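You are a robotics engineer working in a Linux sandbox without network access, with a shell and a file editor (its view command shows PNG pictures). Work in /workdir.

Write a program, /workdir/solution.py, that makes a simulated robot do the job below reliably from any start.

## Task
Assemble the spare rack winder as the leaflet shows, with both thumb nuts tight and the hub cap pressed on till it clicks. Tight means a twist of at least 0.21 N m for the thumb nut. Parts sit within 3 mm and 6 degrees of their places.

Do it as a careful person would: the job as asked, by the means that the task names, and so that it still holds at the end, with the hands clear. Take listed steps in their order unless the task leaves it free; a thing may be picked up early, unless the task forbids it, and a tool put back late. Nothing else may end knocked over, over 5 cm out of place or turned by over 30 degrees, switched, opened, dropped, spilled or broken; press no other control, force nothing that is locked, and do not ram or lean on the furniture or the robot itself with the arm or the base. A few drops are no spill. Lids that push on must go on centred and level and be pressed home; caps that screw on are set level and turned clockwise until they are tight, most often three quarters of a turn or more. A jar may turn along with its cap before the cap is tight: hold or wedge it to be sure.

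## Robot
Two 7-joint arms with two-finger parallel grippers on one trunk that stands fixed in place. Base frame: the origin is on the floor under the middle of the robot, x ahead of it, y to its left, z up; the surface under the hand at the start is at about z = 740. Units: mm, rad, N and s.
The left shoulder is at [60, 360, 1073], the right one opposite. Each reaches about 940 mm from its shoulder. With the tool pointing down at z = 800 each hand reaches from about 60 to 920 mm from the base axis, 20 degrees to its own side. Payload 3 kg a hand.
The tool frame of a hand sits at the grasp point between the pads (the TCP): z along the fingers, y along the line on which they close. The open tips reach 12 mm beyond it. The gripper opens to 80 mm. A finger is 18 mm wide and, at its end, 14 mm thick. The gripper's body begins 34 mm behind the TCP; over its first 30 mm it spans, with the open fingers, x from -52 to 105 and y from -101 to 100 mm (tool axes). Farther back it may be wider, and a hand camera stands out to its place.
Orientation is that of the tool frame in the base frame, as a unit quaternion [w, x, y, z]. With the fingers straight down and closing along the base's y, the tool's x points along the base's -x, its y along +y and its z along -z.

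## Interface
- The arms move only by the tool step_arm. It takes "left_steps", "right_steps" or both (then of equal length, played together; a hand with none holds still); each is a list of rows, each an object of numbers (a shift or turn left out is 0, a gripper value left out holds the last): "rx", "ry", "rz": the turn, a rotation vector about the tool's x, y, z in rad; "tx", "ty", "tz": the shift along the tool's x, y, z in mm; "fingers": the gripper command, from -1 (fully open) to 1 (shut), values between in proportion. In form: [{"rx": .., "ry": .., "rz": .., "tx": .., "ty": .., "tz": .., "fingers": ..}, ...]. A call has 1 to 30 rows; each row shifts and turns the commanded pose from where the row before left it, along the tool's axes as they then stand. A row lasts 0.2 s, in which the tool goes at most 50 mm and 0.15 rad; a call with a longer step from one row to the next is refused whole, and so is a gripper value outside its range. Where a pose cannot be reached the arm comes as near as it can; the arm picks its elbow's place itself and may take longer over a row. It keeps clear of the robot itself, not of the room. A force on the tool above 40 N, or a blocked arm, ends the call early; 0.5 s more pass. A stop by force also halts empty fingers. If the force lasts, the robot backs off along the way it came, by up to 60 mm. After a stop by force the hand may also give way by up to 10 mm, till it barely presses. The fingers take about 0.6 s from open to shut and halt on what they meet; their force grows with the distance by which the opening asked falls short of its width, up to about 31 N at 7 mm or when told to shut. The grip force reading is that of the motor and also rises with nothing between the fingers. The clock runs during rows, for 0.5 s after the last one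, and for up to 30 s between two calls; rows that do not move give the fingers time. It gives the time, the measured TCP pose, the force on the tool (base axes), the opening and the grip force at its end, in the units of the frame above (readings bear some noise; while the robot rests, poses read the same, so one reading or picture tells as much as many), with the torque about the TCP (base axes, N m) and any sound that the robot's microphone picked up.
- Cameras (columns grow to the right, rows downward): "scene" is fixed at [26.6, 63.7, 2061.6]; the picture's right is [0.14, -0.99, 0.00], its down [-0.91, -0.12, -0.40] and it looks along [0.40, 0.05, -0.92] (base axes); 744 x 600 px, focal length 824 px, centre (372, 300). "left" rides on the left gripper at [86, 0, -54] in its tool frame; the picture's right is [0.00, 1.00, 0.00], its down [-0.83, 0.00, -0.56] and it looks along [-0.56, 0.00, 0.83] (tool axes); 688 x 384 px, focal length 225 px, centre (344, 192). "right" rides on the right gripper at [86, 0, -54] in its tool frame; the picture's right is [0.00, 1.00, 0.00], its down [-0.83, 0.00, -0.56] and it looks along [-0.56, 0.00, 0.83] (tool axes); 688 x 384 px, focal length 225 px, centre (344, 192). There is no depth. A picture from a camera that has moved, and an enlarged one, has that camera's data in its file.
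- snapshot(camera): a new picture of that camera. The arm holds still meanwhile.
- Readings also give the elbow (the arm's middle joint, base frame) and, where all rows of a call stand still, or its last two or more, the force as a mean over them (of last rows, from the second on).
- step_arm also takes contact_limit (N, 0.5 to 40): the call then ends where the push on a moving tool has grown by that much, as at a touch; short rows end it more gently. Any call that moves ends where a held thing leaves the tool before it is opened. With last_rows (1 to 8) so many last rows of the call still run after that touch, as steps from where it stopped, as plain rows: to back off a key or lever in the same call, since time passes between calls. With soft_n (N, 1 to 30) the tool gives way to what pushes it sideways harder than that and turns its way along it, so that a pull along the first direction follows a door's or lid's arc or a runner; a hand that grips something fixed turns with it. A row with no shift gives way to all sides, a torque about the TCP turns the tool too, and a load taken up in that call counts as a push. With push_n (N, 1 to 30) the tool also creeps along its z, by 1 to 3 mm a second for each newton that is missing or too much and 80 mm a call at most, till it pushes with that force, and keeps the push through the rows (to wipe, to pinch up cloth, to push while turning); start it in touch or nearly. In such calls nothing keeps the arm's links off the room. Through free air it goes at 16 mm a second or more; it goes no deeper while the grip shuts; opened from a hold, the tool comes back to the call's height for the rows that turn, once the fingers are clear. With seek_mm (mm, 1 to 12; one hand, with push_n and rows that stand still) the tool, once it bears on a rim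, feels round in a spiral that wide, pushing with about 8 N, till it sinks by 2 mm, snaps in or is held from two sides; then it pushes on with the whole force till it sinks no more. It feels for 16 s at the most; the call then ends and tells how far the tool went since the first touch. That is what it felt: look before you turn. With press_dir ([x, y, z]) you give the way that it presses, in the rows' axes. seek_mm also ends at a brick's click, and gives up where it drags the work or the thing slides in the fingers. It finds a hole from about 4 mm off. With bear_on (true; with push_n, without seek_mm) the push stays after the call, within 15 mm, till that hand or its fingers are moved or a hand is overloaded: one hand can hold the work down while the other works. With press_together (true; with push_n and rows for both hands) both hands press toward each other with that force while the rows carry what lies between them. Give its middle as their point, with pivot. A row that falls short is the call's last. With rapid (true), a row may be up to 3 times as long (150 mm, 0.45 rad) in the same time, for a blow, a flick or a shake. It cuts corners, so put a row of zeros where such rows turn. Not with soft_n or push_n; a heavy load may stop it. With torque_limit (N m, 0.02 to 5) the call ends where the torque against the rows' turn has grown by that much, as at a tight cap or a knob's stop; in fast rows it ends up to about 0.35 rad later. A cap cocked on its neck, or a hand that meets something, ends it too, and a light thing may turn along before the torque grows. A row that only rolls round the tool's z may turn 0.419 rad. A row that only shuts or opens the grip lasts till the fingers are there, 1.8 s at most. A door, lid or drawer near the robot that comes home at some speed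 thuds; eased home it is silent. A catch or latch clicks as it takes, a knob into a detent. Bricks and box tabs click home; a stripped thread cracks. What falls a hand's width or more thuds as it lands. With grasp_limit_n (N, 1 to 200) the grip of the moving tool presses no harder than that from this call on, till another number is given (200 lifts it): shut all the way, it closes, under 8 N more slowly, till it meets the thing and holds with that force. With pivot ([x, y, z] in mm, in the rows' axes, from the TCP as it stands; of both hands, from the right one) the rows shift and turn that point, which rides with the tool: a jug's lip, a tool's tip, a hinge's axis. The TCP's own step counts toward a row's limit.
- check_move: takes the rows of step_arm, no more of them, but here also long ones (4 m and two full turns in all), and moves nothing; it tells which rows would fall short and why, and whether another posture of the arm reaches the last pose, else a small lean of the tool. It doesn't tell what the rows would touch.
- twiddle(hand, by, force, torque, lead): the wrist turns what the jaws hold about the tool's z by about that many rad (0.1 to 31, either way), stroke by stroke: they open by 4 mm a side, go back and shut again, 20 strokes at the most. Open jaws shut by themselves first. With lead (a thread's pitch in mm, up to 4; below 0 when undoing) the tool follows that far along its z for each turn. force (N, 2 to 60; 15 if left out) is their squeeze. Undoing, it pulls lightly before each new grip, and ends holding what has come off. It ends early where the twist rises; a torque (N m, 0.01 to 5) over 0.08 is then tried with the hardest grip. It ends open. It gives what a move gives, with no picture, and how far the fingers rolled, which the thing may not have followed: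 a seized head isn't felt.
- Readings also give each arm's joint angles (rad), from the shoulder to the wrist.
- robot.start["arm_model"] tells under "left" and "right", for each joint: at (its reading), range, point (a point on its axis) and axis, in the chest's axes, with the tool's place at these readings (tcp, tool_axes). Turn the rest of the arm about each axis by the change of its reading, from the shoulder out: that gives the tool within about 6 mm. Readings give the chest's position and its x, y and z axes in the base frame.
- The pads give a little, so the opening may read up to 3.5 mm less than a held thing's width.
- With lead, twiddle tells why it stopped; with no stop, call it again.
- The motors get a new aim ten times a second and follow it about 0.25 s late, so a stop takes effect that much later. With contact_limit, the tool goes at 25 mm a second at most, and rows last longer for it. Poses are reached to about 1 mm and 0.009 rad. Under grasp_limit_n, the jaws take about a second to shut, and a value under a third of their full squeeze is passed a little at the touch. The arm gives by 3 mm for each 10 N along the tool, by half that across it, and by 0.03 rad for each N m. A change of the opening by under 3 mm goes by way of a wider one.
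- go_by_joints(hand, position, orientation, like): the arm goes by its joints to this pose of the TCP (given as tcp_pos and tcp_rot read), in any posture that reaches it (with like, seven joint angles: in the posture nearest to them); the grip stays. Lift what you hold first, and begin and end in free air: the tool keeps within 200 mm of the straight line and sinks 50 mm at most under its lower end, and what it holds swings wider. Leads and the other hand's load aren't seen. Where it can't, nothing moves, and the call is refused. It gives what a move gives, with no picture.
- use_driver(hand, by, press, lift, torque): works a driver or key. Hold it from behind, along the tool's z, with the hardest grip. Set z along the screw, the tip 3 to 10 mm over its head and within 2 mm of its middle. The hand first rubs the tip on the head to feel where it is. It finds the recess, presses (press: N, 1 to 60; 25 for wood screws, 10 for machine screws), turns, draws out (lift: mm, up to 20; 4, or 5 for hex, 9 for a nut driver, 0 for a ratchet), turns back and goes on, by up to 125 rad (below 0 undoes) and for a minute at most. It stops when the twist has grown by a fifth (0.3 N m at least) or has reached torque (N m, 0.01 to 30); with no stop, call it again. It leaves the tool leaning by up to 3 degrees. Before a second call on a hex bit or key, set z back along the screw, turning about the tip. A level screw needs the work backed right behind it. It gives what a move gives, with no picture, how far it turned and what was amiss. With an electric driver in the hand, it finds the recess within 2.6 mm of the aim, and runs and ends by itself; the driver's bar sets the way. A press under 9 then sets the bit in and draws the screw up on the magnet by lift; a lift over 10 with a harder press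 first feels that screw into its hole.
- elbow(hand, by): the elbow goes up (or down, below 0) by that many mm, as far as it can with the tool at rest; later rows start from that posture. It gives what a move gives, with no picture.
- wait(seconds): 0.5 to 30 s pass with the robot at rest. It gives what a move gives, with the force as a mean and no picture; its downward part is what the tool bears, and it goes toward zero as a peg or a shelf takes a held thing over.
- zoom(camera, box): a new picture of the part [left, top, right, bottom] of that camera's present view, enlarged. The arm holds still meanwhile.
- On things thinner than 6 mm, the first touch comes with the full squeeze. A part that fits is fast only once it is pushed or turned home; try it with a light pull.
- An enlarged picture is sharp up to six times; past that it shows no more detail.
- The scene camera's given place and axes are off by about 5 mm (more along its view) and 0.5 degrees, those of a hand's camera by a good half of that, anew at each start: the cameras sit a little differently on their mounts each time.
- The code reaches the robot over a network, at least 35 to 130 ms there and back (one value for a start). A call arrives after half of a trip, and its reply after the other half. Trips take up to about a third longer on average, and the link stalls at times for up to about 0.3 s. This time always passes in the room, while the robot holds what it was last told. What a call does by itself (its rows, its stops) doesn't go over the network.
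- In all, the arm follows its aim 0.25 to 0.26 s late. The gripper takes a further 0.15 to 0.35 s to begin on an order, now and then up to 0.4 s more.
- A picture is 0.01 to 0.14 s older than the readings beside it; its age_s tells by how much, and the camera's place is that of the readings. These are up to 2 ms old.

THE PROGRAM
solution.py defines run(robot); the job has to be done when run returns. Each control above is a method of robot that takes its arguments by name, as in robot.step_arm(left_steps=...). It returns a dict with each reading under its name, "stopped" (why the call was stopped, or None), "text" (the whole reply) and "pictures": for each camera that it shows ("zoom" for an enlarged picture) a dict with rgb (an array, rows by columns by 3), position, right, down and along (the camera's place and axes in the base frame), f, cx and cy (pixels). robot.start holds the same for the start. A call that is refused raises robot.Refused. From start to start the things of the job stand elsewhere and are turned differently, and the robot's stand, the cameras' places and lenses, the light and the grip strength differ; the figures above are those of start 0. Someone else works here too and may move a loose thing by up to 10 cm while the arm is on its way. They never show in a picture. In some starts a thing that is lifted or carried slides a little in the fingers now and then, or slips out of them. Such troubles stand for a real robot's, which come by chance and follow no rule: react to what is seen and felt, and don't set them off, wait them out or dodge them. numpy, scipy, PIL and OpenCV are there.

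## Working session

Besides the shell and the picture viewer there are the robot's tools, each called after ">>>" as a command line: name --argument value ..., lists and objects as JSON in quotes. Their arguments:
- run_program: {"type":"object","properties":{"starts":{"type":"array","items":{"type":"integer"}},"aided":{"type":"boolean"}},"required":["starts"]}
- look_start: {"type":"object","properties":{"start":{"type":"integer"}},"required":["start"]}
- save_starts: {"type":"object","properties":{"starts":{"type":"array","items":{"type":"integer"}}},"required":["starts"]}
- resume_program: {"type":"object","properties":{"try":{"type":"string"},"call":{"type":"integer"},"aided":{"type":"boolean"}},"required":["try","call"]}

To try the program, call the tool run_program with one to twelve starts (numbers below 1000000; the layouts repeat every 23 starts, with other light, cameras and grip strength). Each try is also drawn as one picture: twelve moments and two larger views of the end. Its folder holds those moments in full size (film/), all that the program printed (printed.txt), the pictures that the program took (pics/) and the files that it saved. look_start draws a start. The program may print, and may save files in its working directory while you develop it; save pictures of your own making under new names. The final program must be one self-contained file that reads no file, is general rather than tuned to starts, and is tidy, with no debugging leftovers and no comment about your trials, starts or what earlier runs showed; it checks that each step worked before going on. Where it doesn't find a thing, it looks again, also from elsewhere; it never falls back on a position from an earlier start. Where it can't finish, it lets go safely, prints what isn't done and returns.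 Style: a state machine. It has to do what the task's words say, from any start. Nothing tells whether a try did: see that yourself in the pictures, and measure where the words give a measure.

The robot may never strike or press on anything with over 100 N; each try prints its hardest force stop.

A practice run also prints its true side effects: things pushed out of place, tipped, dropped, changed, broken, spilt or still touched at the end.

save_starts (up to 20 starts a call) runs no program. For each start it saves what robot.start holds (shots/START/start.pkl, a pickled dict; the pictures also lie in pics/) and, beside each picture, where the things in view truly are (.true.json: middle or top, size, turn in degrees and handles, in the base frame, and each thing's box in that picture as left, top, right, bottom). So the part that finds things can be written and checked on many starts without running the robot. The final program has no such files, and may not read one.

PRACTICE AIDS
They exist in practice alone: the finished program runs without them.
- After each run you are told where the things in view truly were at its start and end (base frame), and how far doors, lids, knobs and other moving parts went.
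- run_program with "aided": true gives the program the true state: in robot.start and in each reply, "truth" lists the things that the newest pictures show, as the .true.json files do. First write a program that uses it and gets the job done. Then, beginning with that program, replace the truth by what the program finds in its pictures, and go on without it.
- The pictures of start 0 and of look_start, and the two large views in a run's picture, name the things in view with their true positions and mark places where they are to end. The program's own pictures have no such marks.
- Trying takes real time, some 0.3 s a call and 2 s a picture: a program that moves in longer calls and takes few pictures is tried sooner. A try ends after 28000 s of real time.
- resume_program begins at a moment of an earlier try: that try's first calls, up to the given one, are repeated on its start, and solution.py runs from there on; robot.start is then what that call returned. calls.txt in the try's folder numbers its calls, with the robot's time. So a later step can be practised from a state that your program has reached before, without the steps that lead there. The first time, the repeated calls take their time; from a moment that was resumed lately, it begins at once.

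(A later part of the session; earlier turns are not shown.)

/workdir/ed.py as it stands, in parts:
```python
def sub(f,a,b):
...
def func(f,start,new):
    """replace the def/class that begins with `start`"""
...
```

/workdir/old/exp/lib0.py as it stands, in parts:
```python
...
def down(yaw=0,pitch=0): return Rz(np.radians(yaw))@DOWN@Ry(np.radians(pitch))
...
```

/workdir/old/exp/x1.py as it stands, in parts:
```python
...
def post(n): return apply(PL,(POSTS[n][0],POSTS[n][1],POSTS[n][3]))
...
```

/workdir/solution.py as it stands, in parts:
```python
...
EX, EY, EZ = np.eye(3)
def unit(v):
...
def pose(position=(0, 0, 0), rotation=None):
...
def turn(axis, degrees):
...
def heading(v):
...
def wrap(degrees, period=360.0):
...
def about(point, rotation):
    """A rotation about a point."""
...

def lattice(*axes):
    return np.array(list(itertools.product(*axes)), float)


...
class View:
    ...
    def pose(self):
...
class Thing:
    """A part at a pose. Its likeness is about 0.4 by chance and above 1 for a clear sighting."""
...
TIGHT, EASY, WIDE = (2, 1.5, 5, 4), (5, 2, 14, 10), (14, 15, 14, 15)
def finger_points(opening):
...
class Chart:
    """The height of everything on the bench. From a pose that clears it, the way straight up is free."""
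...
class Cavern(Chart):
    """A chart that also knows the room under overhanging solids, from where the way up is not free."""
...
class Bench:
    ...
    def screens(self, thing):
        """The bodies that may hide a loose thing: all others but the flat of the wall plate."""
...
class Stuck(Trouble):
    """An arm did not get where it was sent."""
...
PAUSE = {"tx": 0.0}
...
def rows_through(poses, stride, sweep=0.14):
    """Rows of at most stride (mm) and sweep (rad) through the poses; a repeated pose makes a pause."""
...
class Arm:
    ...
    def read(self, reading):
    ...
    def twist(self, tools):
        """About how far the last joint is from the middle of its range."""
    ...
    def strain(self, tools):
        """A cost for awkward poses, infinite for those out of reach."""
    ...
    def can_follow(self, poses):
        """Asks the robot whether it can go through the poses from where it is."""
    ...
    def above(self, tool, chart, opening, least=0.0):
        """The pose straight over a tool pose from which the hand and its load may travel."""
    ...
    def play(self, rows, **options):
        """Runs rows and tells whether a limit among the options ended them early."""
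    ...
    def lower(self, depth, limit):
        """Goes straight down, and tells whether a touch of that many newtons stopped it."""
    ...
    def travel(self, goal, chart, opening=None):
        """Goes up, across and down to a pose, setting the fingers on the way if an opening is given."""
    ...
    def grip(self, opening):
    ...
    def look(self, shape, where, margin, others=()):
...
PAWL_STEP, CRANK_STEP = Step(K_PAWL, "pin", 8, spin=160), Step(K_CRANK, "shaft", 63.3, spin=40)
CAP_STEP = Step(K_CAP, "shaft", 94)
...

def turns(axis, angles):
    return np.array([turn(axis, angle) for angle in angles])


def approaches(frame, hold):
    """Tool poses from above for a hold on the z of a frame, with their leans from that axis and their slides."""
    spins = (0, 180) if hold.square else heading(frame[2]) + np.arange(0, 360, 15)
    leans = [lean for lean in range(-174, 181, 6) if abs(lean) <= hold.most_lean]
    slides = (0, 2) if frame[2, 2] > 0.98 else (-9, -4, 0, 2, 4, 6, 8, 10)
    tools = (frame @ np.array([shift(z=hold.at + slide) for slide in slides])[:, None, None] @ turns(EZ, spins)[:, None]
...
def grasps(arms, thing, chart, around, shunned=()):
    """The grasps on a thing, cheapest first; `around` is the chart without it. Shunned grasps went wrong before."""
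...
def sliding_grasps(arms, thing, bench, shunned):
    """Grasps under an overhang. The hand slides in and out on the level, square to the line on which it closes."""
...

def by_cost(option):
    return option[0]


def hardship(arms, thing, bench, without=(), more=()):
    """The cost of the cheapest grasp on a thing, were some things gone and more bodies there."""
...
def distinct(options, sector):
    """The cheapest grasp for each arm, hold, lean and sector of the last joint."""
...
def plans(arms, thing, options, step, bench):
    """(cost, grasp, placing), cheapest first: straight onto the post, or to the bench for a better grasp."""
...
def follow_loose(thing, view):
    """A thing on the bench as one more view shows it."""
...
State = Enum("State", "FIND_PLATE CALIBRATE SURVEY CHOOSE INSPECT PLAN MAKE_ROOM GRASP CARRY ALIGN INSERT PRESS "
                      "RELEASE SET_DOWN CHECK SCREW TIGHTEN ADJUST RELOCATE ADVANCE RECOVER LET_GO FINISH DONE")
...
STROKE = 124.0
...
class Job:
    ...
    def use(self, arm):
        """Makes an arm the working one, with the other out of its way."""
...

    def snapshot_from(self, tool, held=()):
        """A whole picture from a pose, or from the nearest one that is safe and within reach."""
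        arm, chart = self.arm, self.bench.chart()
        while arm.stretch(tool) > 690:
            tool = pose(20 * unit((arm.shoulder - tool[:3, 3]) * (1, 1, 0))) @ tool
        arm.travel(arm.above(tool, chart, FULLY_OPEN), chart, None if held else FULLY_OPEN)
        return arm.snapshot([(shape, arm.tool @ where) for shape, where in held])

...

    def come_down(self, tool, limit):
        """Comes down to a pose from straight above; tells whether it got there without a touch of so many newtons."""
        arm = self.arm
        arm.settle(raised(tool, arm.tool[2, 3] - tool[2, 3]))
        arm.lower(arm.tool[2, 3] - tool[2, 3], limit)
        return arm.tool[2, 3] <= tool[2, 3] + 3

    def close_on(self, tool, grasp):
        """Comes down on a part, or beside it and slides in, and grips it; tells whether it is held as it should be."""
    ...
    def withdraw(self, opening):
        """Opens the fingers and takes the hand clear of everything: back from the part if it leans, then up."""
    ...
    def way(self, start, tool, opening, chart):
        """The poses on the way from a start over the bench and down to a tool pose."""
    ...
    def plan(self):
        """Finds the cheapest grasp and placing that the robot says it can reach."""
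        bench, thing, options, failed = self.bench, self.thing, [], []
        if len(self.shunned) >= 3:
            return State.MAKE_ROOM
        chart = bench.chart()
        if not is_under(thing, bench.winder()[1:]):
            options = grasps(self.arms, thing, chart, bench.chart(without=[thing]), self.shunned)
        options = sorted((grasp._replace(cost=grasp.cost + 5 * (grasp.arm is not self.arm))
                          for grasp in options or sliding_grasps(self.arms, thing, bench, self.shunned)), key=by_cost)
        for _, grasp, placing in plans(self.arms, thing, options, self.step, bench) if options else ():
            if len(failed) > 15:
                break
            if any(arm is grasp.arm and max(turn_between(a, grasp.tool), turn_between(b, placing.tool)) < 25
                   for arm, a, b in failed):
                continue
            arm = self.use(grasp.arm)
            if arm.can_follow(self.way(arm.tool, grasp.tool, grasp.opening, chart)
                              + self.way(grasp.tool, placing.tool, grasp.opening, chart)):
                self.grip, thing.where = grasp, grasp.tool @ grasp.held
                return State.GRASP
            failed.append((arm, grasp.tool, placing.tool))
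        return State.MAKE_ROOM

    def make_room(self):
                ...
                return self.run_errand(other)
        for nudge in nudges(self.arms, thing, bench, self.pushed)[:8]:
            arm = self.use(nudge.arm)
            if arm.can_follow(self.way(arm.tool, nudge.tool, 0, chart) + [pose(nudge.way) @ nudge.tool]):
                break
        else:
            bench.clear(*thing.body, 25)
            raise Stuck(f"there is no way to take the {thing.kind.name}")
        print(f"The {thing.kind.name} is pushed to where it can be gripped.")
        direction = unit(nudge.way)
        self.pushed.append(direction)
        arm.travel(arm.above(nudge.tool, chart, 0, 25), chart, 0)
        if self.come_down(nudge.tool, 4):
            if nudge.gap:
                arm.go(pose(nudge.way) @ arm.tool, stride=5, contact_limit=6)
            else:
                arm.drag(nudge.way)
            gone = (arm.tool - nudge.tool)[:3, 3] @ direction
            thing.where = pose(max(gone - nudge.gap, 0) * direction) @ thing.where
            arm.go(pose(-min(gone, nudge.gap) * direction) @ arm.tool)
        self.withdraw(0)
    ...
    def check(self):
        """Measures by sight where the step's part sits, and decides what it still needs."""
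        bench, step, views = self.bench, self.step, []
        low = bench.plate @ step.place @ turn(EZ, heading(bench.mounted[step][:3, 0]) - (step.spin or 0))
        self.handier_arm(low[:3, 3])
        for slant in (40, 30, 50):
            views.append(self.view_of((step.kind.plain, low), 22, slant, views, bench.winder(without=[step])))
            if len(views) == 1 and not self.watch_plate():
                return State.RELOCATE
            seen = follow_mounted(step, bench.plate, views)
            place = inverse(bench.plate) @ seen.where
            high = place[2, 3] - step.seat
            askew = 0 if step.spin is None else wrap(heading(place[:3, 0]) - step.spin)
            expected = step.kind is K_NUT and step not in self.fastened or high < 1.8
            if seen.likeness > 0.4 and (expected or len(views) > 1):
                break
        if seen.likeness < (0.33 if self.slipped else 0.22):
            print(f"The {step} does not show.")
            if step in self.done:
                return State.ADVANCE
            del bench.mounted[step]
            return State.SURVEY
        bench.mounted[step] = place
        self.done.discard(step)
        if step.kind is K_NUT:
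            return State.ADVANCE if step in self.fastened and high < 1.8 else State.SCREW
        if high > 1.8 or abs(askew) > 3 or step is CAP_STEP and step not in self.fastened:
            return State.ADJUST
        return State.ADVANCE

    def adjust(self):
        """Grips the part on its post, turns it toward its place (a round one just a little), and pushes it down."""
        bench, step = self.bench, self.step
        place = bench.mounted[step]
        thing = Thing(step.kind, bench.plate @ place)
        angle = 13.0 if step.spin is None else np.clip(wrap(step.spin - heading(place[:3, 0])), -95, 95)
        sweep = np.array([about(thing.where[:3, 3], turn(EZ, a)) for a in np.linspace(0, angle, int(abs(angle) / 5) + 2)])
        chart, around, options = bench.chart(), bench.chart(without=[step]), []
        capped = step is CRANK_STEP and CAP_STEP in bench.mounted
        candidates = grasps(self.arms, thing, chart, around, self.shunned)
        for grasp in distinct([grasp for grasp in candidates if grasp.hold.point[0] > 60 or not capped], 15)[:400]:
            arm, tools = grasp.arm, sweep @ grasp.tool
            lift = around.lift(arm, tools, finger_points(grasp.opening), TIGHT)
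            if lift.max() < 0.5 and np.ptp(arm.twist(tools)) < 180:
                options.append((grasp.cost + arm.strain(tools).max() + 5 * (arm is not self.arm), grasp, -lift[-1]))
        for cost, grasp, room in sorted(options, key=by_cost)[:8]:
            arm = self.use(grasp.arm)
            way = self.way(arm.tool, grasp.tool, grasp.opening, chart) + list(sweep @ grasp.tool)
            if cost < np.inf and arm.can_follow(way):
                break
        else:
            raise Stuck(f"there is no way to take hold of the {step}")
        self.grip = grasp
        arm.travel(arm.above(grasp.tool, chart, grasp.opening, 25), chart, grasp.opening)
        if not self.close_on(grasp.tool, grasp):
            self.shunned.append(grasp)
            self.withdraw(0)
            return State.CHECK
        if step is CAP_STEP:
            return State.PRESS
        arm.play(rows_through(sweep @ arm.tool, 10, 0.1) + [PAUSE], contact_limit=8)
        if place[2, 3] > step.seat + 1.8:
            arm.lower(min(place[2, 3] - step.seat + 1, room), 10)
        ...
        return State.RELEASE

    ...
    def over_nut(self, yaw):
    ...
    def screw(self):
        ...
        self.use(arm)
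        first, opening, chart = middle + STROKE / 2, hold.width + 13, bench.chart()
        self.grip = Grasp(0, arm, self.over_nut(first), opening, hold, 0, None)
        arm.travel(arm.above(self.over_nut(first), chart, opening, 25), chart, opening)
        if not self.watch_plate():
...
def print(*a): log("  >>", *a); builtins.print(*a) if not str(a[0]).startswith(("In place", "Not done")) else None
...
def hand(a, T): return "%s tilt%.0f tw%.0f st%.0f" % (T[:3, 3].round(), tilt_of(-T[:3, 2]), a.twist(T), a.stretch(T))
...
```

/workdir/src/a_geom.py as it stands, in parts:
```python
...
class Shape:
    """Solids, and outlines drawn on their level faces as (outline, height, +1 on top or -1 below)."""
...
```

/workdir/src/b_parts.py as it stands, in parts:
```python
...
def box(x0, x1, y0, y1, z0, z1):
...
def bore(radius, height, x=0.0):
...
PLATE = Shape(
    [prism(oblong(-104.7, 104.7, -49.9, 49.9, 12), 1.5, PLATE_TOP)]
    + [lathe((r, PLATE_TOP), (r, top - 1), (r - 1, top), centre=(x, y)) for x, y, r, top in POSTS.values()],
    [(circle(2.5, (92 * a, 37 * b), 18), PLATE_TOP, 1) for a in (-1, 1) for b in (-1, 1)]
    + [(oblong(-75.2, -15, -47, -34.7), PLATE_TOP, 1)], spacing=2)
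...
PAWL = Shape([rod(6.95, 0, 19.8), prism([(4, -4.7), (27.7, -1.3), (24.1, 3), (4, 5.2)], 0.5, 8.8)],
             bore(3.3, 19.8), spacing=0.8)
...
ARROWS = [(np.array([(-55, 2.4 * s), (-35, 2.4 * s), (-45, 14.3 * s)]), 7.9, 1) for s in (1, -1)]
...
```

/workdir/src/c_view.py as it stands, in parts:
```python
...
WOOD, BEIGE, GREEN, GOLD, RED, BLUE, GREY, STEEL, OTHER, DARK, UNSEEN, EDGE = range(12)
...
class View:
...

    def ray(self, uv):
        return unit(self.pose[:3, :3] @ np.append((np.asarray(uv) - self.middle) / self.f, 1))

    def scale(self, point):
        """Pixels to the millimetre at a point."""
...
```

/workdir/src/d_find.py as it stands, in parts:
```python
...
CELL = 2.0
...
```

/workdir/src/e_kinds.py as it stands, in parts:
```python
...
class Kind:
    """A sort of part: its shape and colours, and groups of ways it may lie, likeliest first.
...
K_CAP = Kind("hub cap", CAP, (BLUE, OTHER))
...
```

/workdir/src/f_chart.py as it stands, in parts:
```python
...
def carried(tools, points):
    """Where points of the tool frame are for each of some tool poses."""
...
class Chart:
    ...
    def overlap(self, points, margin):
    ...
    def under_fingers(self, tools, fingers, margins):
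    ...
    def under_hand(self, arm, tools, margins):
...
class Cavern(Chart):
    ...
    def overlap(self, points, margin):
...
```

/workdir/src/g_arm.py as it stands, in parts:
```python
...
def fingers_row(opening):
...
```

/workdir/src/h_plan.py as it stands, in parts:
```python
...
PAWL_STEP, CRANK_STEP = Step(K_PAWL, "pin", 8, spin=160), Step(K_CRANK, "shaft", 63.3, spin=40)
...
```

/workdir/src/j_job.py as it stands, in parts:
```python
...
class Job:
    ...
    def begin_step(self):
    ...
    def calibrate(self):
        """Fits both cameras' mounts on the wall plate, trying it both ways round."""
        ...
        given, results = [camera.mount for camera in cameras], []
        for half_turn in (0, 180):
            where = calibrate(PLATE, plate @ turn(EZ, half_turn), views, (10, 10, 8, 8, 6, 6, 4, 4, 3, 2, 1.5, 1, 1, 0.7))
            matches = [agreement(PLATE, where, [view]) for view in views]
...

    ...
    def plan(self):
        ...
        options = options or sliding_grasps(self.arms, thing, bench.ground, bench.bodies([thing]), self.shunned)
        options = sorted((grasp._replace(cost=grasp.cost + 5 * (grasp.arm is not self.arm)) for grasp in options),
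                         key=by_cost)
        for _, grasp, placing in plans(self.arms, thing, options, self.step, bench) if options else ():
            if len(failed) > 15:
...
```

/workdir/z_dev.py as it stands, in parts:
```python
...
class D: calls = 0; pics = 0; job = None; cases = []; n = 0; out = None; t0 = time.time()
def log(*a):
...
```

```bash
cd /workdir && sed -n 75,280p src/e_kinds.py; cat hook_a.py hook_drop.py
```

```text
        return apply(self.where, self.kind.shape.corners)

    @property
    def body(self):
        return self.kind.plain, self.where

    def matches(self, other):
        """Whether two sightings of a kind are of much the same pose."""
        turned = angle_between(self.where[:3, 2], other.where[:3, 2])
        if self.kind.reversible:
            turned = min(turned, 180 - turned)
        if not self.kind.round:
            turned = turn_between(self.where, other.where)
        return turned < 4 and np.linalg.norm(self.centre - other.centre) < 1.5

    def lies_in(self, mask):
        """Whether most of the thing's solids have their middles on a map's marked cells."""
        middles = [solid.corners.mean(0) for solid in self.kind.plain.solids]
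        return mask[cells(apply(self.where, middles))].mean() > 0.5


def judge(kind, where, views):
    return Thing(kind, where, agreement(kind.plain, where, views) + 0.5 * colour_match(kind, where, views))


def likeliest(things):
    return max(things, key=lambda thing: thing.likeness)


def search(shape, rotations, spot, views, span, count):
    """The few poses of a shape near a spot on the bench that best match the edges there."""
    step = 2.5 if span < 20 else 5
    across = np.arange(-span, span + 1, step)
    shifts = lattice(across, across, np.arange(TABLE, BOARD_TOP + 10, 1.8 * step) - spot[2])
    found = []
    for rotation in rotations:
        centre, lowest = apply(rotation, shape.centre), apply(rotation, shape.corners)[:, 2].min()
        start = shift(*(spot[:2] - centre[:2]), spot[2] - lowest) @ rotation
        found.append(best_shift(shape, start, views, shifts, 0.55 * step))
    return best_of(found, count)


def spots(kind, scan, taken):
    """Places where the kind's colours gather, densest first, and last those of anything else."""
    share = np.maximum(scan.share(kind.colours) ** 2, 0.25 * ~scan.bare) * ~taken * np.where(scan.fringe, 0.6, 1)
    size = np.ptp(kind.shape.corners, axis=0)
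    blur = (0.2 * size[0] if size[0] > 150 else 0.3 * size[1]) / CELL
    density = cv2.GaussianBlur(share, (0, 0), blur)
    rows, columns = np.nonzero((density == ndimage.maximum_filter(density, int(3 * blur) | 1)) & (density > 0.15))
    found = []
    for k in np.argsort(-density[rows, columns]):
        spot = np.append(cell_middles(rows[k], columns[k]), scan.floor[rows[k], columns[k]])
        if all(np.linalg.norm(spot - other) > 1.3 * kind.span for other in found):
            found.append(spot)
    return found[:16]


def nearest_views(views, point, count):
    seeing = [view for view in views if view.shows(point + lattice((-12, 12), (-12, 12), [10]), 6).sum() >= 3]
    return sorted(seeing, key=lambda view: np.linalg.norm(view.eye - point))[:count]


def best_fit(kind, starts, views):
    return likeliest(judge(kind, fit(kind.plain, start, views, (5, 4, 3, 2, 2, 1.5)), views) for start in starts)


def sightings(kind, rotations, scan, taken):
    """The best match of the kind at each of its spots. A long part is sought coarsely first."""
    for spot in spots(kind, scan, taken):
        views = nearest_views(scan.views, spot, 4)
        if len(views) >= 2:
            starts = search(kind.plain, rotations, spot, views[:3], kind.span, 2 if kind.round else 4)
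            thing = best_fit(kind, starts, views)
            if kind.long and 0.42 < thing.likeness < kind.sure:
                spot = np.append(thing.centre[:2], spot[2])
                thing = best_fit(kind, [thing.where] + search(kind.plain, rotations, spot, views[:3], 12.5, 4), views)
            yield thing


def recognise(wanted, scan, taken, known):
    """Finds the wanted kinds (a list with repeats) outside the taken cells, first where they were known to lie."""
    wanted, found, doubtful = list(wanted), [], []

    def consider(thing, least):
        nonlocal taken
        if thing.likeness < least:
            doubtful.append(thing)
        elif thing.kind in wanted and not thing.lies_in(taken):
            wanted.remove(thing.kind)
            found.append(thing)
            taken = taken | footprint(*thing.body, 5)

    for thing in known:
        views = nearest_views(scan.views, thing.centre - 5 * EZ, 4)
        if len(views) >= 2:
            seen = best_fit(thing.kind, [thing.where], views)
            if thing.examined and np.linalg.norm(seen.centre - thing.centre) < 3:
                consider(Thing(thing.kind, thing.where, seen.likeness, examined=True), 0.65)
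            else:
                consider(seen, thing.kind.sure)
    for group in (0, 1):
        for kind in [kind for kind in SEARCH_ORDER if kind in wanted]:
            for thing in sightings(kind, kind.rests[group], scan, taken) if group < len(kind.rests) else ():
                consider(thing, kind.sure)
                if kind not in wanted:
                    break
    for thing in sorted(doubtful, key=lambda thing: -thing.likeness):
        consider(thing, 0.6)
    return found


def sharpen(kind, where, views, **limits):
    """Fits a nearly right pose closely, with the teeth in step where there are any."""
    if kind.teeth:
        spun = [where @ turn(EZ, a) for a in np.linspace(0, 360 / kind.teeth, 8, endpoint=False)]
        if not limits:
            shifts = lattice(np.linspace(-1.5, 1.5, 5), np.linspace(-1.5, 1.5, 5), (-1.5, 0, 1.5))
            spun += best_of([best_shift(kind.shape, start, views, shifts, 0.5) for start in spun], 3)
        where = max(spun, key=lambda start: agreement(kind.shape, start, views, 2))
    return fit(kind.shape, where, views, (1.2, 1, 0.7, 0.5, 0.4), **limits)


def appraise(kind, where, views):
    """The thing with its likeness by the exact shape, for enlarged views."""
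    return Thing(kind, where, agreement(kind.shape, where, views, 1.5) + 0.5 * colour_match(kind, where, views))


def evidence(kind, where, views):
    """Likeness with a bonus for a pose that accounts for more edges."""
    length = sum(trace(kind.shape, where, view)[3].sum() for view in views)
    return appraise(kind, where, views).likeness + 0.3 * np.log(length + 1)


def refine(kind, starts, views):
    """The best close fit from the starts, tried again from round it lest it has caught on a shadow."""
    def best(poses):
        return max((sharpen(kind, where, views) for where in poses), key=lambda where: evidence(kind, where, views))

    where = best(starts)
    nudges = np.vstack([np.eye(6)[2:5], -np.eye(6)[2:5]]) * [0, 0, 3.5, 0.09, 0.09, 0]
    pivot = apply(where, kind.shape.centre)
    where = best([where] + [fit(kind.plain, moved(where, nudge, pivot), views, (2, 2, 1.5)) for nudge in nudges])
    return appraise(kind, where, views)


def swung(kind, where, views):
    """The best poses of a long part with one end left in place: the other may rest on something higher."""
    points, scored = kind.plain.sample, []
    for end in (points[points[:, 0] < points[:, 0].min() + 20], points[points[:, 0] > points[:, 0].max() - 20]):
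        for axis, angle in itertools.product((EY, EZ), range(-60, 61, 5)):
            start = where @ about(end.mean(0), turn(axis, angle))
            scored.append(best_shift(kind.plain, start, views, lattice(*[(-2.5, 0, 2.5)] * 3), 1.5))
    return [fit(kind.plain, start, views, (4, 3, 3, 2, 2, 1.2)) for start in best_of(scored, 4)]


def slid(kind, where, views):
    """The best poses of a long part moved along itself, either way round: its long edges match anywhere."""
    starts = [where @ shift(x) @ about(kind.shape.centre, turn(EZ, a)) for x in range(-60, 61, 3) for a in (0, 180)]
    scored = [best_shift(kind.shape, start, views, lattice(*[(-1.5, 0, 1.5)] * 3), 1) for start in starts]
    return [fit(kind.plain, start, views, (3, 2, 2, 1.2)) for start in best_of(scored, 4)]


# For parts whose outline is much the same either way round: the marks on one face, and the moves to the other ways.
MARKS = {K_COVER: (Shape([], ARROWS), [about(COVER.centre, turn(axis, 180)) for axis in (EX, EZ)]),
         K_CAP: (Shape([], bore(4.4, 16)[:1]), [about(6.4 * EZ, turn(EX, 180))])}


def by_its_marks(thing, views):
    """The thing with its marks on the face where they show, or else on the face that is out of sight."""
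    marks, moves = MARKS[thing.kind]

    def shown(where):
        facing = [view for view in views if abs(unit(view.eye - thing.centre) @ where[:3, 2]) > 0.25]
        seeing = [view for view in facing if len(trace(marks, where, view)[0]) > 0.3 * len(marks.points)]
        return max((agreement(marks, where, [view], 1.5) for view in seeing), default=0.35)

    return appraise(thing.kind, max([thing.where] + [thing.where @ move for move in moves], key=shown), views)


def examine(kind, guess, floor, views):
    """The likeliest pose of the kind where close views show something like the guess."""
    spot = np.append(guess.centre[:2], floor)
    starts = [guess.where] if guess.kind is kind else []
    for rotations in kind.rests:
        starts += search(kind.plain, rotations, spot, views, 7.5, 5)
        if kind.teeth or kind.long:
            starts += search(kind.shape, rotations, spot, views, 25 if kind.long else 7.5, 3)
    things = [judge(kind, fit(kind.plain, where, views, (4, 3, 3, 2, 2, 1.2)), views) for where in starts]
    unlike = []
    for thing in sorted(things, key=lambda thing: -thing.likeness):
        if not any(thing.matches(other) for other in unlike):
            unlike.append(thing)
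    starts = [thing.where for thing in unlike[:8 if kind.teeth or kind.long else 5]]
    if kind is K_COVER:
        starts += slid(kind, starts[0], views)
    if kind.long and unlike[0].likeness < 0.9:
        starts += swung(kind, starts[0], views)
    thing = refine(kind, starts, views)
    return by_its_marks(thing, views) if kind in MARKS else thing
D.cap = 3000; D.script = None; D.spot = None; D.lie = 0; D.dragged = 0
_free = Bench.free_spots
Bench.free_spots = lambda b, arms, c: [apply(b.plate, D.spot)] if D.spot is not None else _free(b, arms, c)
_near = Job.movable_near
Job.movable_near = lambda job, p: [t for t in _near(job, p) if np.abs(apply(inverse(job.bench.plate), t.centre)[:2] / (105, 50)).max() > 1]
_marks = by_its_marks
def by_its_marks(c, views):
    t = _marks(c, views)
    if D.lie: t.where = t.where @ about(COVER.centre, turn(EX, 180))
    return t
_contacts = contacts
def contacts(*a): return [c for c in _contacts(*a) if c[1] == 0 or D.dragged != 1]
def _sd(grasp, kind, spots, chart, old=set_downs):
    if D.spot is None: return old(grasp, kind, spots, chart)
    class C:
        def __getattr__(s, k): return getattr(chart, k)
        def overlap(s, p, m): return chart.overlap(p, 2)
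    return old(grasp, kind, spots, C())
set_downs = _sd
def hook(job, state):
    b = job.bench
    if D.script is None and state is State.CHOOSE and job.surveyed:
        rng = np.random.default_rng(int(abs(job.link.robot.start["left_tcp_pos"][0] * 10)))
        P = [(95, -16), (-96, 8), (50, 20), (-45, -20), (2, 24), (-90, -28), (60, 27), (-40, 12)]
        i, j = rng.choice(len(P), 2, replace=False)
        while np.linalg.norm(np.subtract(P[i], P[j])) < 60: j = rng.choice(len(P))
        nut = min([t for t in b.loose if t.kind is K_NUT], key=lambda t: tilt_of(t.where[:3, 2])); cap = [t for t in b.loose if t.kind is K_CAP][0]
        e = [Errand(nut), Errand(cap), Errand(nut), Errand(cap)]
        e[2].origin, e[3].origin = (apply(b.plate, P[k] + (15,)) for k in (i, j))
        D.script = {e[0]: P[i] + (8,), e[1]: P[j] + (8,)}; log("    SCRIPT", P[i], P[j])
        job.agenda = e[:2] + AGENDA[6:8] + [AGENDA[9]] + e[2:]
    if D.script is None or not job.agenda: return
    D.spot = D.script.get(job.step)
    if job.step is AGENDA[9]:
        if state is State.PLAN and D.dragged == 0: D.dragged = 1; return State.MAKE_ROOM
        if state is State.INSPECT and D.dragged == 1: D.dragged = 2; D.lie = 1
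        if state is State.SET_DOWN: D.lie = 0
D.hook = hook
_play = Arm.play
D.rng = None; D.cap = 5800; D.drops = 0
def _dropping(arm, rows, **o):
    job = D.job
    if D.rng is None: D.rng = np.random.default_rng(int(abs(arm.link.robot.start["left_tcp_pos"][0] * 10 + arm.link.robot.start["right_tcp_pos"][1] * 1000)))
    if D.state is State.CARRY and job.holding and len(rows) > 7 and not o and D.rng.random() < 0.33:
        k = max(int(len(rows) * D.rng.uniform(0.4, 1.0)), 3)
        rows = [dict(r) for r in rows[:k]]
        rows[k - 2].update(fingers_row(arm.opening + 9))
        _play(arm, rows)
        log("    TESTDROP", job.step.kind.name, "row", k, "at", apply(inverse(job.bench.plate) @ arm.tool @ job.grip.held, job.step.kind.shape.centre))
        _play(arm, [fingers_row(0)])
        D.drops += 1
        raise Trouble("test drop")
    return _play(arm, rows, **o)
Arm.play = _dropping
_print = print
def print(*a):
    if "test drop" in str(a[0]) or "slipped out" in str(a[0]) or "left the tool" in str(a[0]): log("  >>", *a)
    else: _print(*a)
```

```bash
cd /workdir && export OMP_NUM_THREADS=1 && cat > e.py <<'E'
from ed import *
sub('j','''    def come_down(self, tool, limit):''','''    def glance(self):
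        """The chosen thing as it shows from where the hand is."""
        return follow_loose(self.thing, self.arm.look(*self.thing.body, 10, self.bench.screens(self.thing)))

    def hover(self, tool, opening):
        """Travels to straight above a pose."""
        chart = self.bench.chart()
        self.arm.travel(self.arm.above(tool, chart, opening, 25), chart, opening)

    def come_down(self, tool, limit):''')
sub('j','''        print(f"The {thing.kind.name} is pushed to where it can be gripped.")
        direction = unit(nudge.way)
        self.pushed.append(direction)
        arm.travel(arm.above(nudge.tool, chart, 0, 25), chart, 0)
''','''        self.hover(nudge.tool, 0)
        if self.glance().likeness < 0.15 and self.visits[State.MAKE_ROOM] % 3:
            print(f"The {thing.kind.name} does not show under the hand.")
            return State.INSPECT
        print(f"The {thing.kind.name} is pushed to where it can be gripped.")
        direction = unit(nudge.way)
        self.pushed.append(direction)
''')
sub('j','''        chart = bench.chart()
        arm.travel(arm.above(pose(grip.entry) @ grip.tool, chart, grip.opening, 25), chart, grip.opening)
        seen = follow_loose(thing, arm.look(*thing.body, 10, bench.screens(thing)))
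''','''        self.hover(pose(grip.entry) @ grip.tool, grip.opening)
        seen = self.glance()
''')
sub('j','''        if high > 1.8 or abs(askew) > 3 or step is CAP_STEP and step not in self.fastened:''',
'''        slack = 3 if self.visits[State.ADJUST] < 3 else 5
        if high > 1.8 or abs(askew) > slack or step is CAP_STEP and step not in self.fastened:''')
func('j','    def adjust(self):','''
    def adjust(self):
        """Grips the part on its post, turns it toward its place (a round one just a little), and pushes it down."""
        bench, step = self.bench, self.step
        place, chart = bench.mounted[step], bench.chart()
        angle = 13.0 if step.spin is None else np.clip(wrap(step.spin - heading(place[:3, 0])), -95, 95)
        sweep = about((bench.plate @ place)[:3, 3], turns(EZ, np.linspace(0, angle, int(abs(angle) / 5) + 2)))
        for grasp in self.handiest(turning_grasps(self.arms, step, sweep, bench, self.shunned))[:8]:
            arm = self.use(grasp.arm)
            if arm.can_follow(self.way(arm.tool, grasp.tool, grasp.opening, chart) + list(sweep @ grasp.tool)):
                break
        else:
            raise Stuck(f"there is no way to take hold of the {step}")
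        self.grip = grasp
        self.hover(pose(grasp.entry) @ grasp.tool, grasp.opening)
        if not self.close_on(grasp.tool, grasp):
            self.shunned.append(grasp)
            self.withdraw(0)
            return State.CHECK
        if step is CAP_STEP:
            return State.PRESS
        arm.play(rows_through(sweep @ arm.tool, 10, 0.1) + [PAUSE], contact_limit=8)
        if place[2, 3] > step.seat + 1.8:
            room = -bench.chart([step]).lift(arm, sweep[-1] @ grasp.tool, finger_points(grasp.opening), TIGHT)
            arm.lower(min(place[2, 3] - step.seat + 1, room), 10)
        bench.mounted[step] = place @ turn(EZ, angle)
        return State.RELEASE
''')
sub('h','''def by_cost(option):
    return option[0]


''','''def turning_grasps(arms, step, sweep, bench, shunned):
    """Grasps on a step's mounted part from which the hand can follow a sweep of turns about the post."""
    thing, bodies, found = Thing(step.kind, bench.plate @ bench.mounted[step]), bench.bodies([step]), []
    around = Chart(bench.ground, bodies)
    options = grasps(arms, thing, bench.chart(), around, shunned)
    if not options:
        around, options = Cavern(bench.ground, bodies), sliding_grasps(arms, thing, bench.ground, bodies, shunned)
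    capped = step is CRANK_STEP and CAP_STEP in bench.mounted
    for grasp in distinct([grasp for grasp in options if grasp.hold.point[0] > 60 or not capped], 15)[:400]:
        arm, tools = grasp.arm, sweep @ grasp.tool
        cost, lift = grasp.cost + arm.strain(tools).max(), around.lift(arm, tools, finger_points(grasp.opening), TIGHT)
        if cost < np.inf and lift.max() < 0.5 and np.ptp(arm.twist(tools)) < 180:
            found.append(grasp._replace(cost=cost))
    return found


''')
sub('a','''def lattice(*axes):''','''def turns(axis, angles):
    return np.array([turn(axis, angle) for angle in angles])


def by_cost(option):
    return option[0]


def lattice(*axes):''')
sub('h','''def turns(axis, angles):
    return np.array([turn(axis, angle) for angle in angles])


''','')
sub('j','''        options = sorted((grasp._replace(cost=grasp.cost + 5 * (grasp.arm is not self.arm)) for grasp in options),
                         key=by_cost)
        for _, grasp, placing in plans(self.arms, thing, options, self.step, bench) if options else ():''',
'''        for _, grasp, placing in plans(self.arms, thing, self.handiest(options), self.step, bench) if options else ():''')
sub('j','''    def snapshot_from(self''','''    def handiest(self, options):
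        """Grasps, cheapest first, with a little more cost for a change of arms."""
        return sorted((grasp._replace(cost=grasp.cost + 5 * (grasp.arm is not self.arm)) for grasp in options),
                      key=by_cost)

    def snapshot_from(self''')
sub('j','''        first, opening, chart = middle + STROKE / 2, hold.width + 13, bench.chart()''','''        first, opening = middle + STROKE / 2, hold.width + 13''')
sub('j','''        arm.travel(arm.above(self.over_nut(first), chart, opening, 25), chart, opening)''','''        self.hover(self.over_nut(first), opening)''')
E
python e.py; python mk.py final; awk 'length>120{print FILENAME": "FNR": "length": "$0}' src/*.py; cat > t2.py <<'E'
from p4 import *
job,st=ck('026_start240',188); b=job.bench; step=job.step
for angle in (7,-10,-25):
    sweep = about((b.plate @ b.mounted[step])[:3, 3], turns(EZ, np.linspace(0, angle, int(abs(angle) / 5) + 2)))
    G=job.handiest(turning_grasps(job.arms,step,sweep,b,[])); print(angle,len(G),[(round(g.cost),g.lean,g.entry.round()) for g in G[:2]])
job,st=ck('026_start240',178); b=job.bench; step=job.step
G=job.handiest(turning_grasps(job.arms,step,sweep[:2],b,[])); print(step,len(G),[(round(g.cost),g.lean,g.entry.round()) for g in G[:2]])
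E
python t2.py
cat > unused.py <<'E'
import ast,re
s=open('solution.py').read(); t=ast.parse(s)
names=set()
for n in ast.walk(t):
    if isinstance(n,(ast.FunctionDef,ast.ClassDef)): names.add(n.name)
    if isinstance(n,ast.Name) and isinstance(n.ctx,ast.Store): names.add(n.id)
    if isinstance(n,ast.Attribute) and isinstance(n.ctx,ast.Store): names.add(n.attr)
    if isinstance(n,ast.alias): names.add(n.asname or n.name)
loads={n.id for n in ast.walk(t) if isinstance(n,ast.Name) and isinstance(n.ctx,ast.Load)}|{n.attr for n in ast.walk(t) if isinstance(n,ast.Attribute) and isinstance(n.ctx,ast.Load)}
print('never read:',sorted(n for n in names-loads if n.upper() not in loads and not n.startswith('_')))
for f in ast.walk(t):
    if isinstance(f,ast.FunctionDef):
        st={n.id for n in ast.walk(f) if isinstance(n,ast.Name) and isinstance(n.ctx,ast.Store)}|{a.arg for a in f.args.args}
        ld={n.id for n in ast.walk(f) if isinstance(n,ast.Name) and isinstance(n.ctx,ast.Load)}
        u=st-ld-{'_','self'}
        if u: print(f.name,u)
import builtins,symtable
g={x.get_name() for x in symtable.symtable(s,'s','exec').get_symbols() if x.is_assigned() or x.is_imported() or x.is_namespace()}
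def walk(tb):
    for x in tb.get_symbols():
        if x.is_global() and x.is_referenced() and x.get_name() not in g and not hasattr(builtins,x.get_name()): print('UNDEFINED',tb.get_name(),x.get_name())
    for c in tb.get_children(): walk(c)
walk(symtable.symtable(s,'s','exec'))
E
python unused.py
```

```text
src/b_parts.py: 39: 121: COVER = Shape([box(-86, 86, -22, 22, 0, 7.9)], [ring for x in (-72, -20, 25, 72) for ring in bore(4.9, 7.9, x)] + ARROWS)
src/b_parts.py: 42: 121:                lathe((5.4, 30), (8.1, 33.5), (9, 37), (9, 66.5), (8.3, 68.7), (6.5, 70), centre=(80, 0))], bore(4.4, 30))
src/e_kinds.py: 38: 125: K_RATCHET = Kind("ratchet wheel", RATCHET, METAL, teeth=12, plain=Shape([rod(14.7, 0, 10), rod(7.9, 10, 26)], bore(4.4, 26)))
src/e_kinds.py: 40: 124: K_SMALL = Kind("small gear", SMALL_GEAR, (GOLD,), reversible=True, teeth=14, plain=Shape([rod(12.2, 0, 20)], bore(4.4, 20)))
src/e_kinds.py: 42: 126: K_PAWL = Kind("pawl", PAWL, (RED,), [resting([0], step=20), resting([90], (80, -80, 180), 20) + resting([180, 150], step=20)])
src/f_chart.py: 154: 126:         room, inland = (CELL * ndimage.distance_transform_edt(np.pad(mask, 1))[rows + 1, columns + 1] for mask in (free, top))
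src/f_chart.py: 158: 121:         cost = np.maximum(stretch - 620, 0) + 3 * np.maximum(75 - room, 0) + np.maximum(150 - inland, 0) + 0.05 * stretch
src/h_plan.py: 91: 125:               Hold(8, (20, 66), 43, 7, avoid=[0, 2], frame=shift(z=26) @ turn(EY, 90) @ turn(EZ, 90), square=True, cost=60)],
src/h_plan.py: 148: 122:         lift = np.maximum(np.maximum(around.under_fingers(tools, fingers, TIGHT), chart.under_hand(arm, tools, TIGHT)), 0)
src/h_plan.py: 170: 121:             outside = (chart.lift(grasp.arm, tools, fingers, TIGHT) < 0.1) & (chart.overlap(carried(tools, load), 5) < 6)
src/j_job.py: 223: 122:             where = calibrate(PLATE, plate @ turn(EZ, half_turn), views, (10, 10, 8, 8, 6, 6, 4, 4, 3, 2, 1.5, 1, 1, 0.7))
src/j_job.py: 606: 123:             arm.play([fingers_row(opening)] + [{"rz": float(back / count)}] * count + [{"tz": -1.0}] * len(push) + [PAUSE])
7 20 [(76, np.float64(30.0), array([-30.,   1.,   0.])), (79, np.float64(30.0), array([-30.,   1.,   0.]))]
-10 17 [(74, np.float64(30.0), array([-30.,   1.,   0.])), (82, np.float64(42.0), array([-30.,   1.,   0.]))]
-25 6 [(85, np.float64(-42.0), array([-29.,  -7.,   0.])), (89, np.float64(42.0), array([-29.,  -7.,   0.]))]
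crank handle on the shaft 304 [(29, np.float64(0.0), array([0., 0., 0.])), (29, np.float64(0.0), array([0., 0., 0.]))]
never read: ['ray', 'row']
colour_match {'row'}
offset {'where', 'plate'}
preference {'plate'}
bodies {'plate'}
```

```bash
cd /workdir && export OMP_NUM_THREADS=1 && cat > e.py <<'E'
from ed import *
sub('b','''COVER = Shape([box(-86, 86, -22, 22, 0, 7.9)], [ring for x in (-72, -20, 25, 72) for ring in bore(4.9, 7.9, x)] + ARROWS)''',
'''COVER = Shape([box(-86, 86, -22, 22, 0, 7.9)],
              [ring for x in (-72, -20, 25, 72) for ring in bore(4.9, 7.9, x)] + ARROWS)''')
sub('b','''centre=(80, 0))], bore(4.4, 30))''','''centre=(80, 0))],
              bore(4.4, 30))''')
sub('e','''METAL, teeth=12, plain=Shape''','''METAL, teeth=12,
                 plain=Shape''')
sub('e','''teeth=14, plain=Shape''','''teeth=14,
               plain=Shape''')
sub('e','''K_PAWL = Kind("pawl", PAWL, (RED,), [resting''','''K_PAWL = Kind("pawl", PAWL, (RED,),
              [resting''')
sub('f','''        room, inland = (CELL * ndimage.distance_transform_edt(np.pad(mask, 1))[rows + 1, columns + 1] for mask in (free, top))''',
'''        room, inland = (CELL * ndimage.distance_transform_edt(np.pad(mask, 1))[rows + 1, columns + 1]
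                        for mask in (free, top))''')
sub('f','''        cost = np.maximum(stretch - 620, 0) + 3 * np.maximum(75 - room, 0) + np.maximum(150 - inland, 0) + 0.05 * stretch
''','''        cost = 0.05 * stretch + np.maximum(stretch - 620, 0)
        cost += 3 * np.maximum(75 - room, 0) + np.maximum(150 - inland, 0)
''')
sub('h','''@ turn(EZ, 90), square=True, cost=60)],
    K_CAP''','''@ turn(EZ, 90),
                   square=True, cost=60)],
    K_CAP''')
sub('h','''        lift = np.maximum(np.maximum(around.under_fingers(tools, fingers, TIGHT), chart.under_hand(arm, tools, TIGHT)), 0)''',
'''        lift = np.maximum(around.under_fingers(tools, fingers, TIGHT), chart.under_hand(arm, tools, TIGHT)).clip(0)''')
sub('h','''            outside = (chart.lift(grasp.arm, tools, fingers, TIGHT) < 0.1) & (chart.overlap(carried(tools, load), 5) < 6)''',
'''            outside = chart.lift(grasp.arm, tools, fingers, TIGHT) < 0.1
            outside &= chart.overlap(carried(tools, load), 5) < 6''')
sub('j','''        for half_turn in (0, 180):
            where = calibrate(PLATE, plate @ turn(EZ, half_turn), views,''','''        for start in (plate, plate @ turn(EZ, 180)):
            where = calibrate(PLATE, start, views,''')
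sub('j','''            arm.play([fingers_row(opening)] + [{"rz": float(back / count)}] * count + [{"tz": -1.0}] * len(push) + [PAUSE])''',
'''            rows = [{"rz": float(back / count)}] * count + [{"tz": -1.0}] * len(push)
            arm.play([fingers_row(opening)] + rows + [PAUSE])''')
sub('c','''    def ray(self, uv):
        return unit(self.pose[:3, :3] @ np.append((np.asarray(uv) - self.middle) / self.f, 1))

''','')
E
python e.py; python mk.py final; awk 'length>120{print FILENAME": "FNR": "length": "$0}' src/*.py; python unused.py
cat > hook_p.py <<'E'
D.twisted = 0
def hook(job, state):
    if len(job.agenda) == 1 and state is State.ADVANCE:
        if D.twisted == 0: D.twisted = 1; PAWL_STEP.spin = 172; PAWL_STEP.place = PAWL_STEP.place @ turn(EZ, 12); log("    SCRIPT pawl to 172"); return State.CHECK
        if D.twisted == 1: D.twisted = 2; PAWL_STEP.spin = 160; PAWL_STEP.place = PAWL_STEP.place @ turn(EZ, -12); log("    SCRIPT pawl to 160"); job.begin_step(); return State.CHECK
D.hook = hook; D.cap = 4800
E
python mk.py dev hook_p.py; python -c "
print([(s,s%23) for s in range(276,300)])"
```

```text
never read: ['row']
colour_match {'row'}
offset {'where', 'plate'}
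preference {'plate'}
bodies {'plate'}
[(276, 0), (277, 1), (278, 2), (279, 3), (280, 4), (281, 5), (282, 6), (283, 7), (284, 8), (285, 9), (286, 10), (287, 11), (288, 12), (289, 13), (290, 14), (291, 15), (292, 16), (293, 17), (294, 18), (295, 19), (296, 20), (297, 21), (298, 22), (299, 0)]
```

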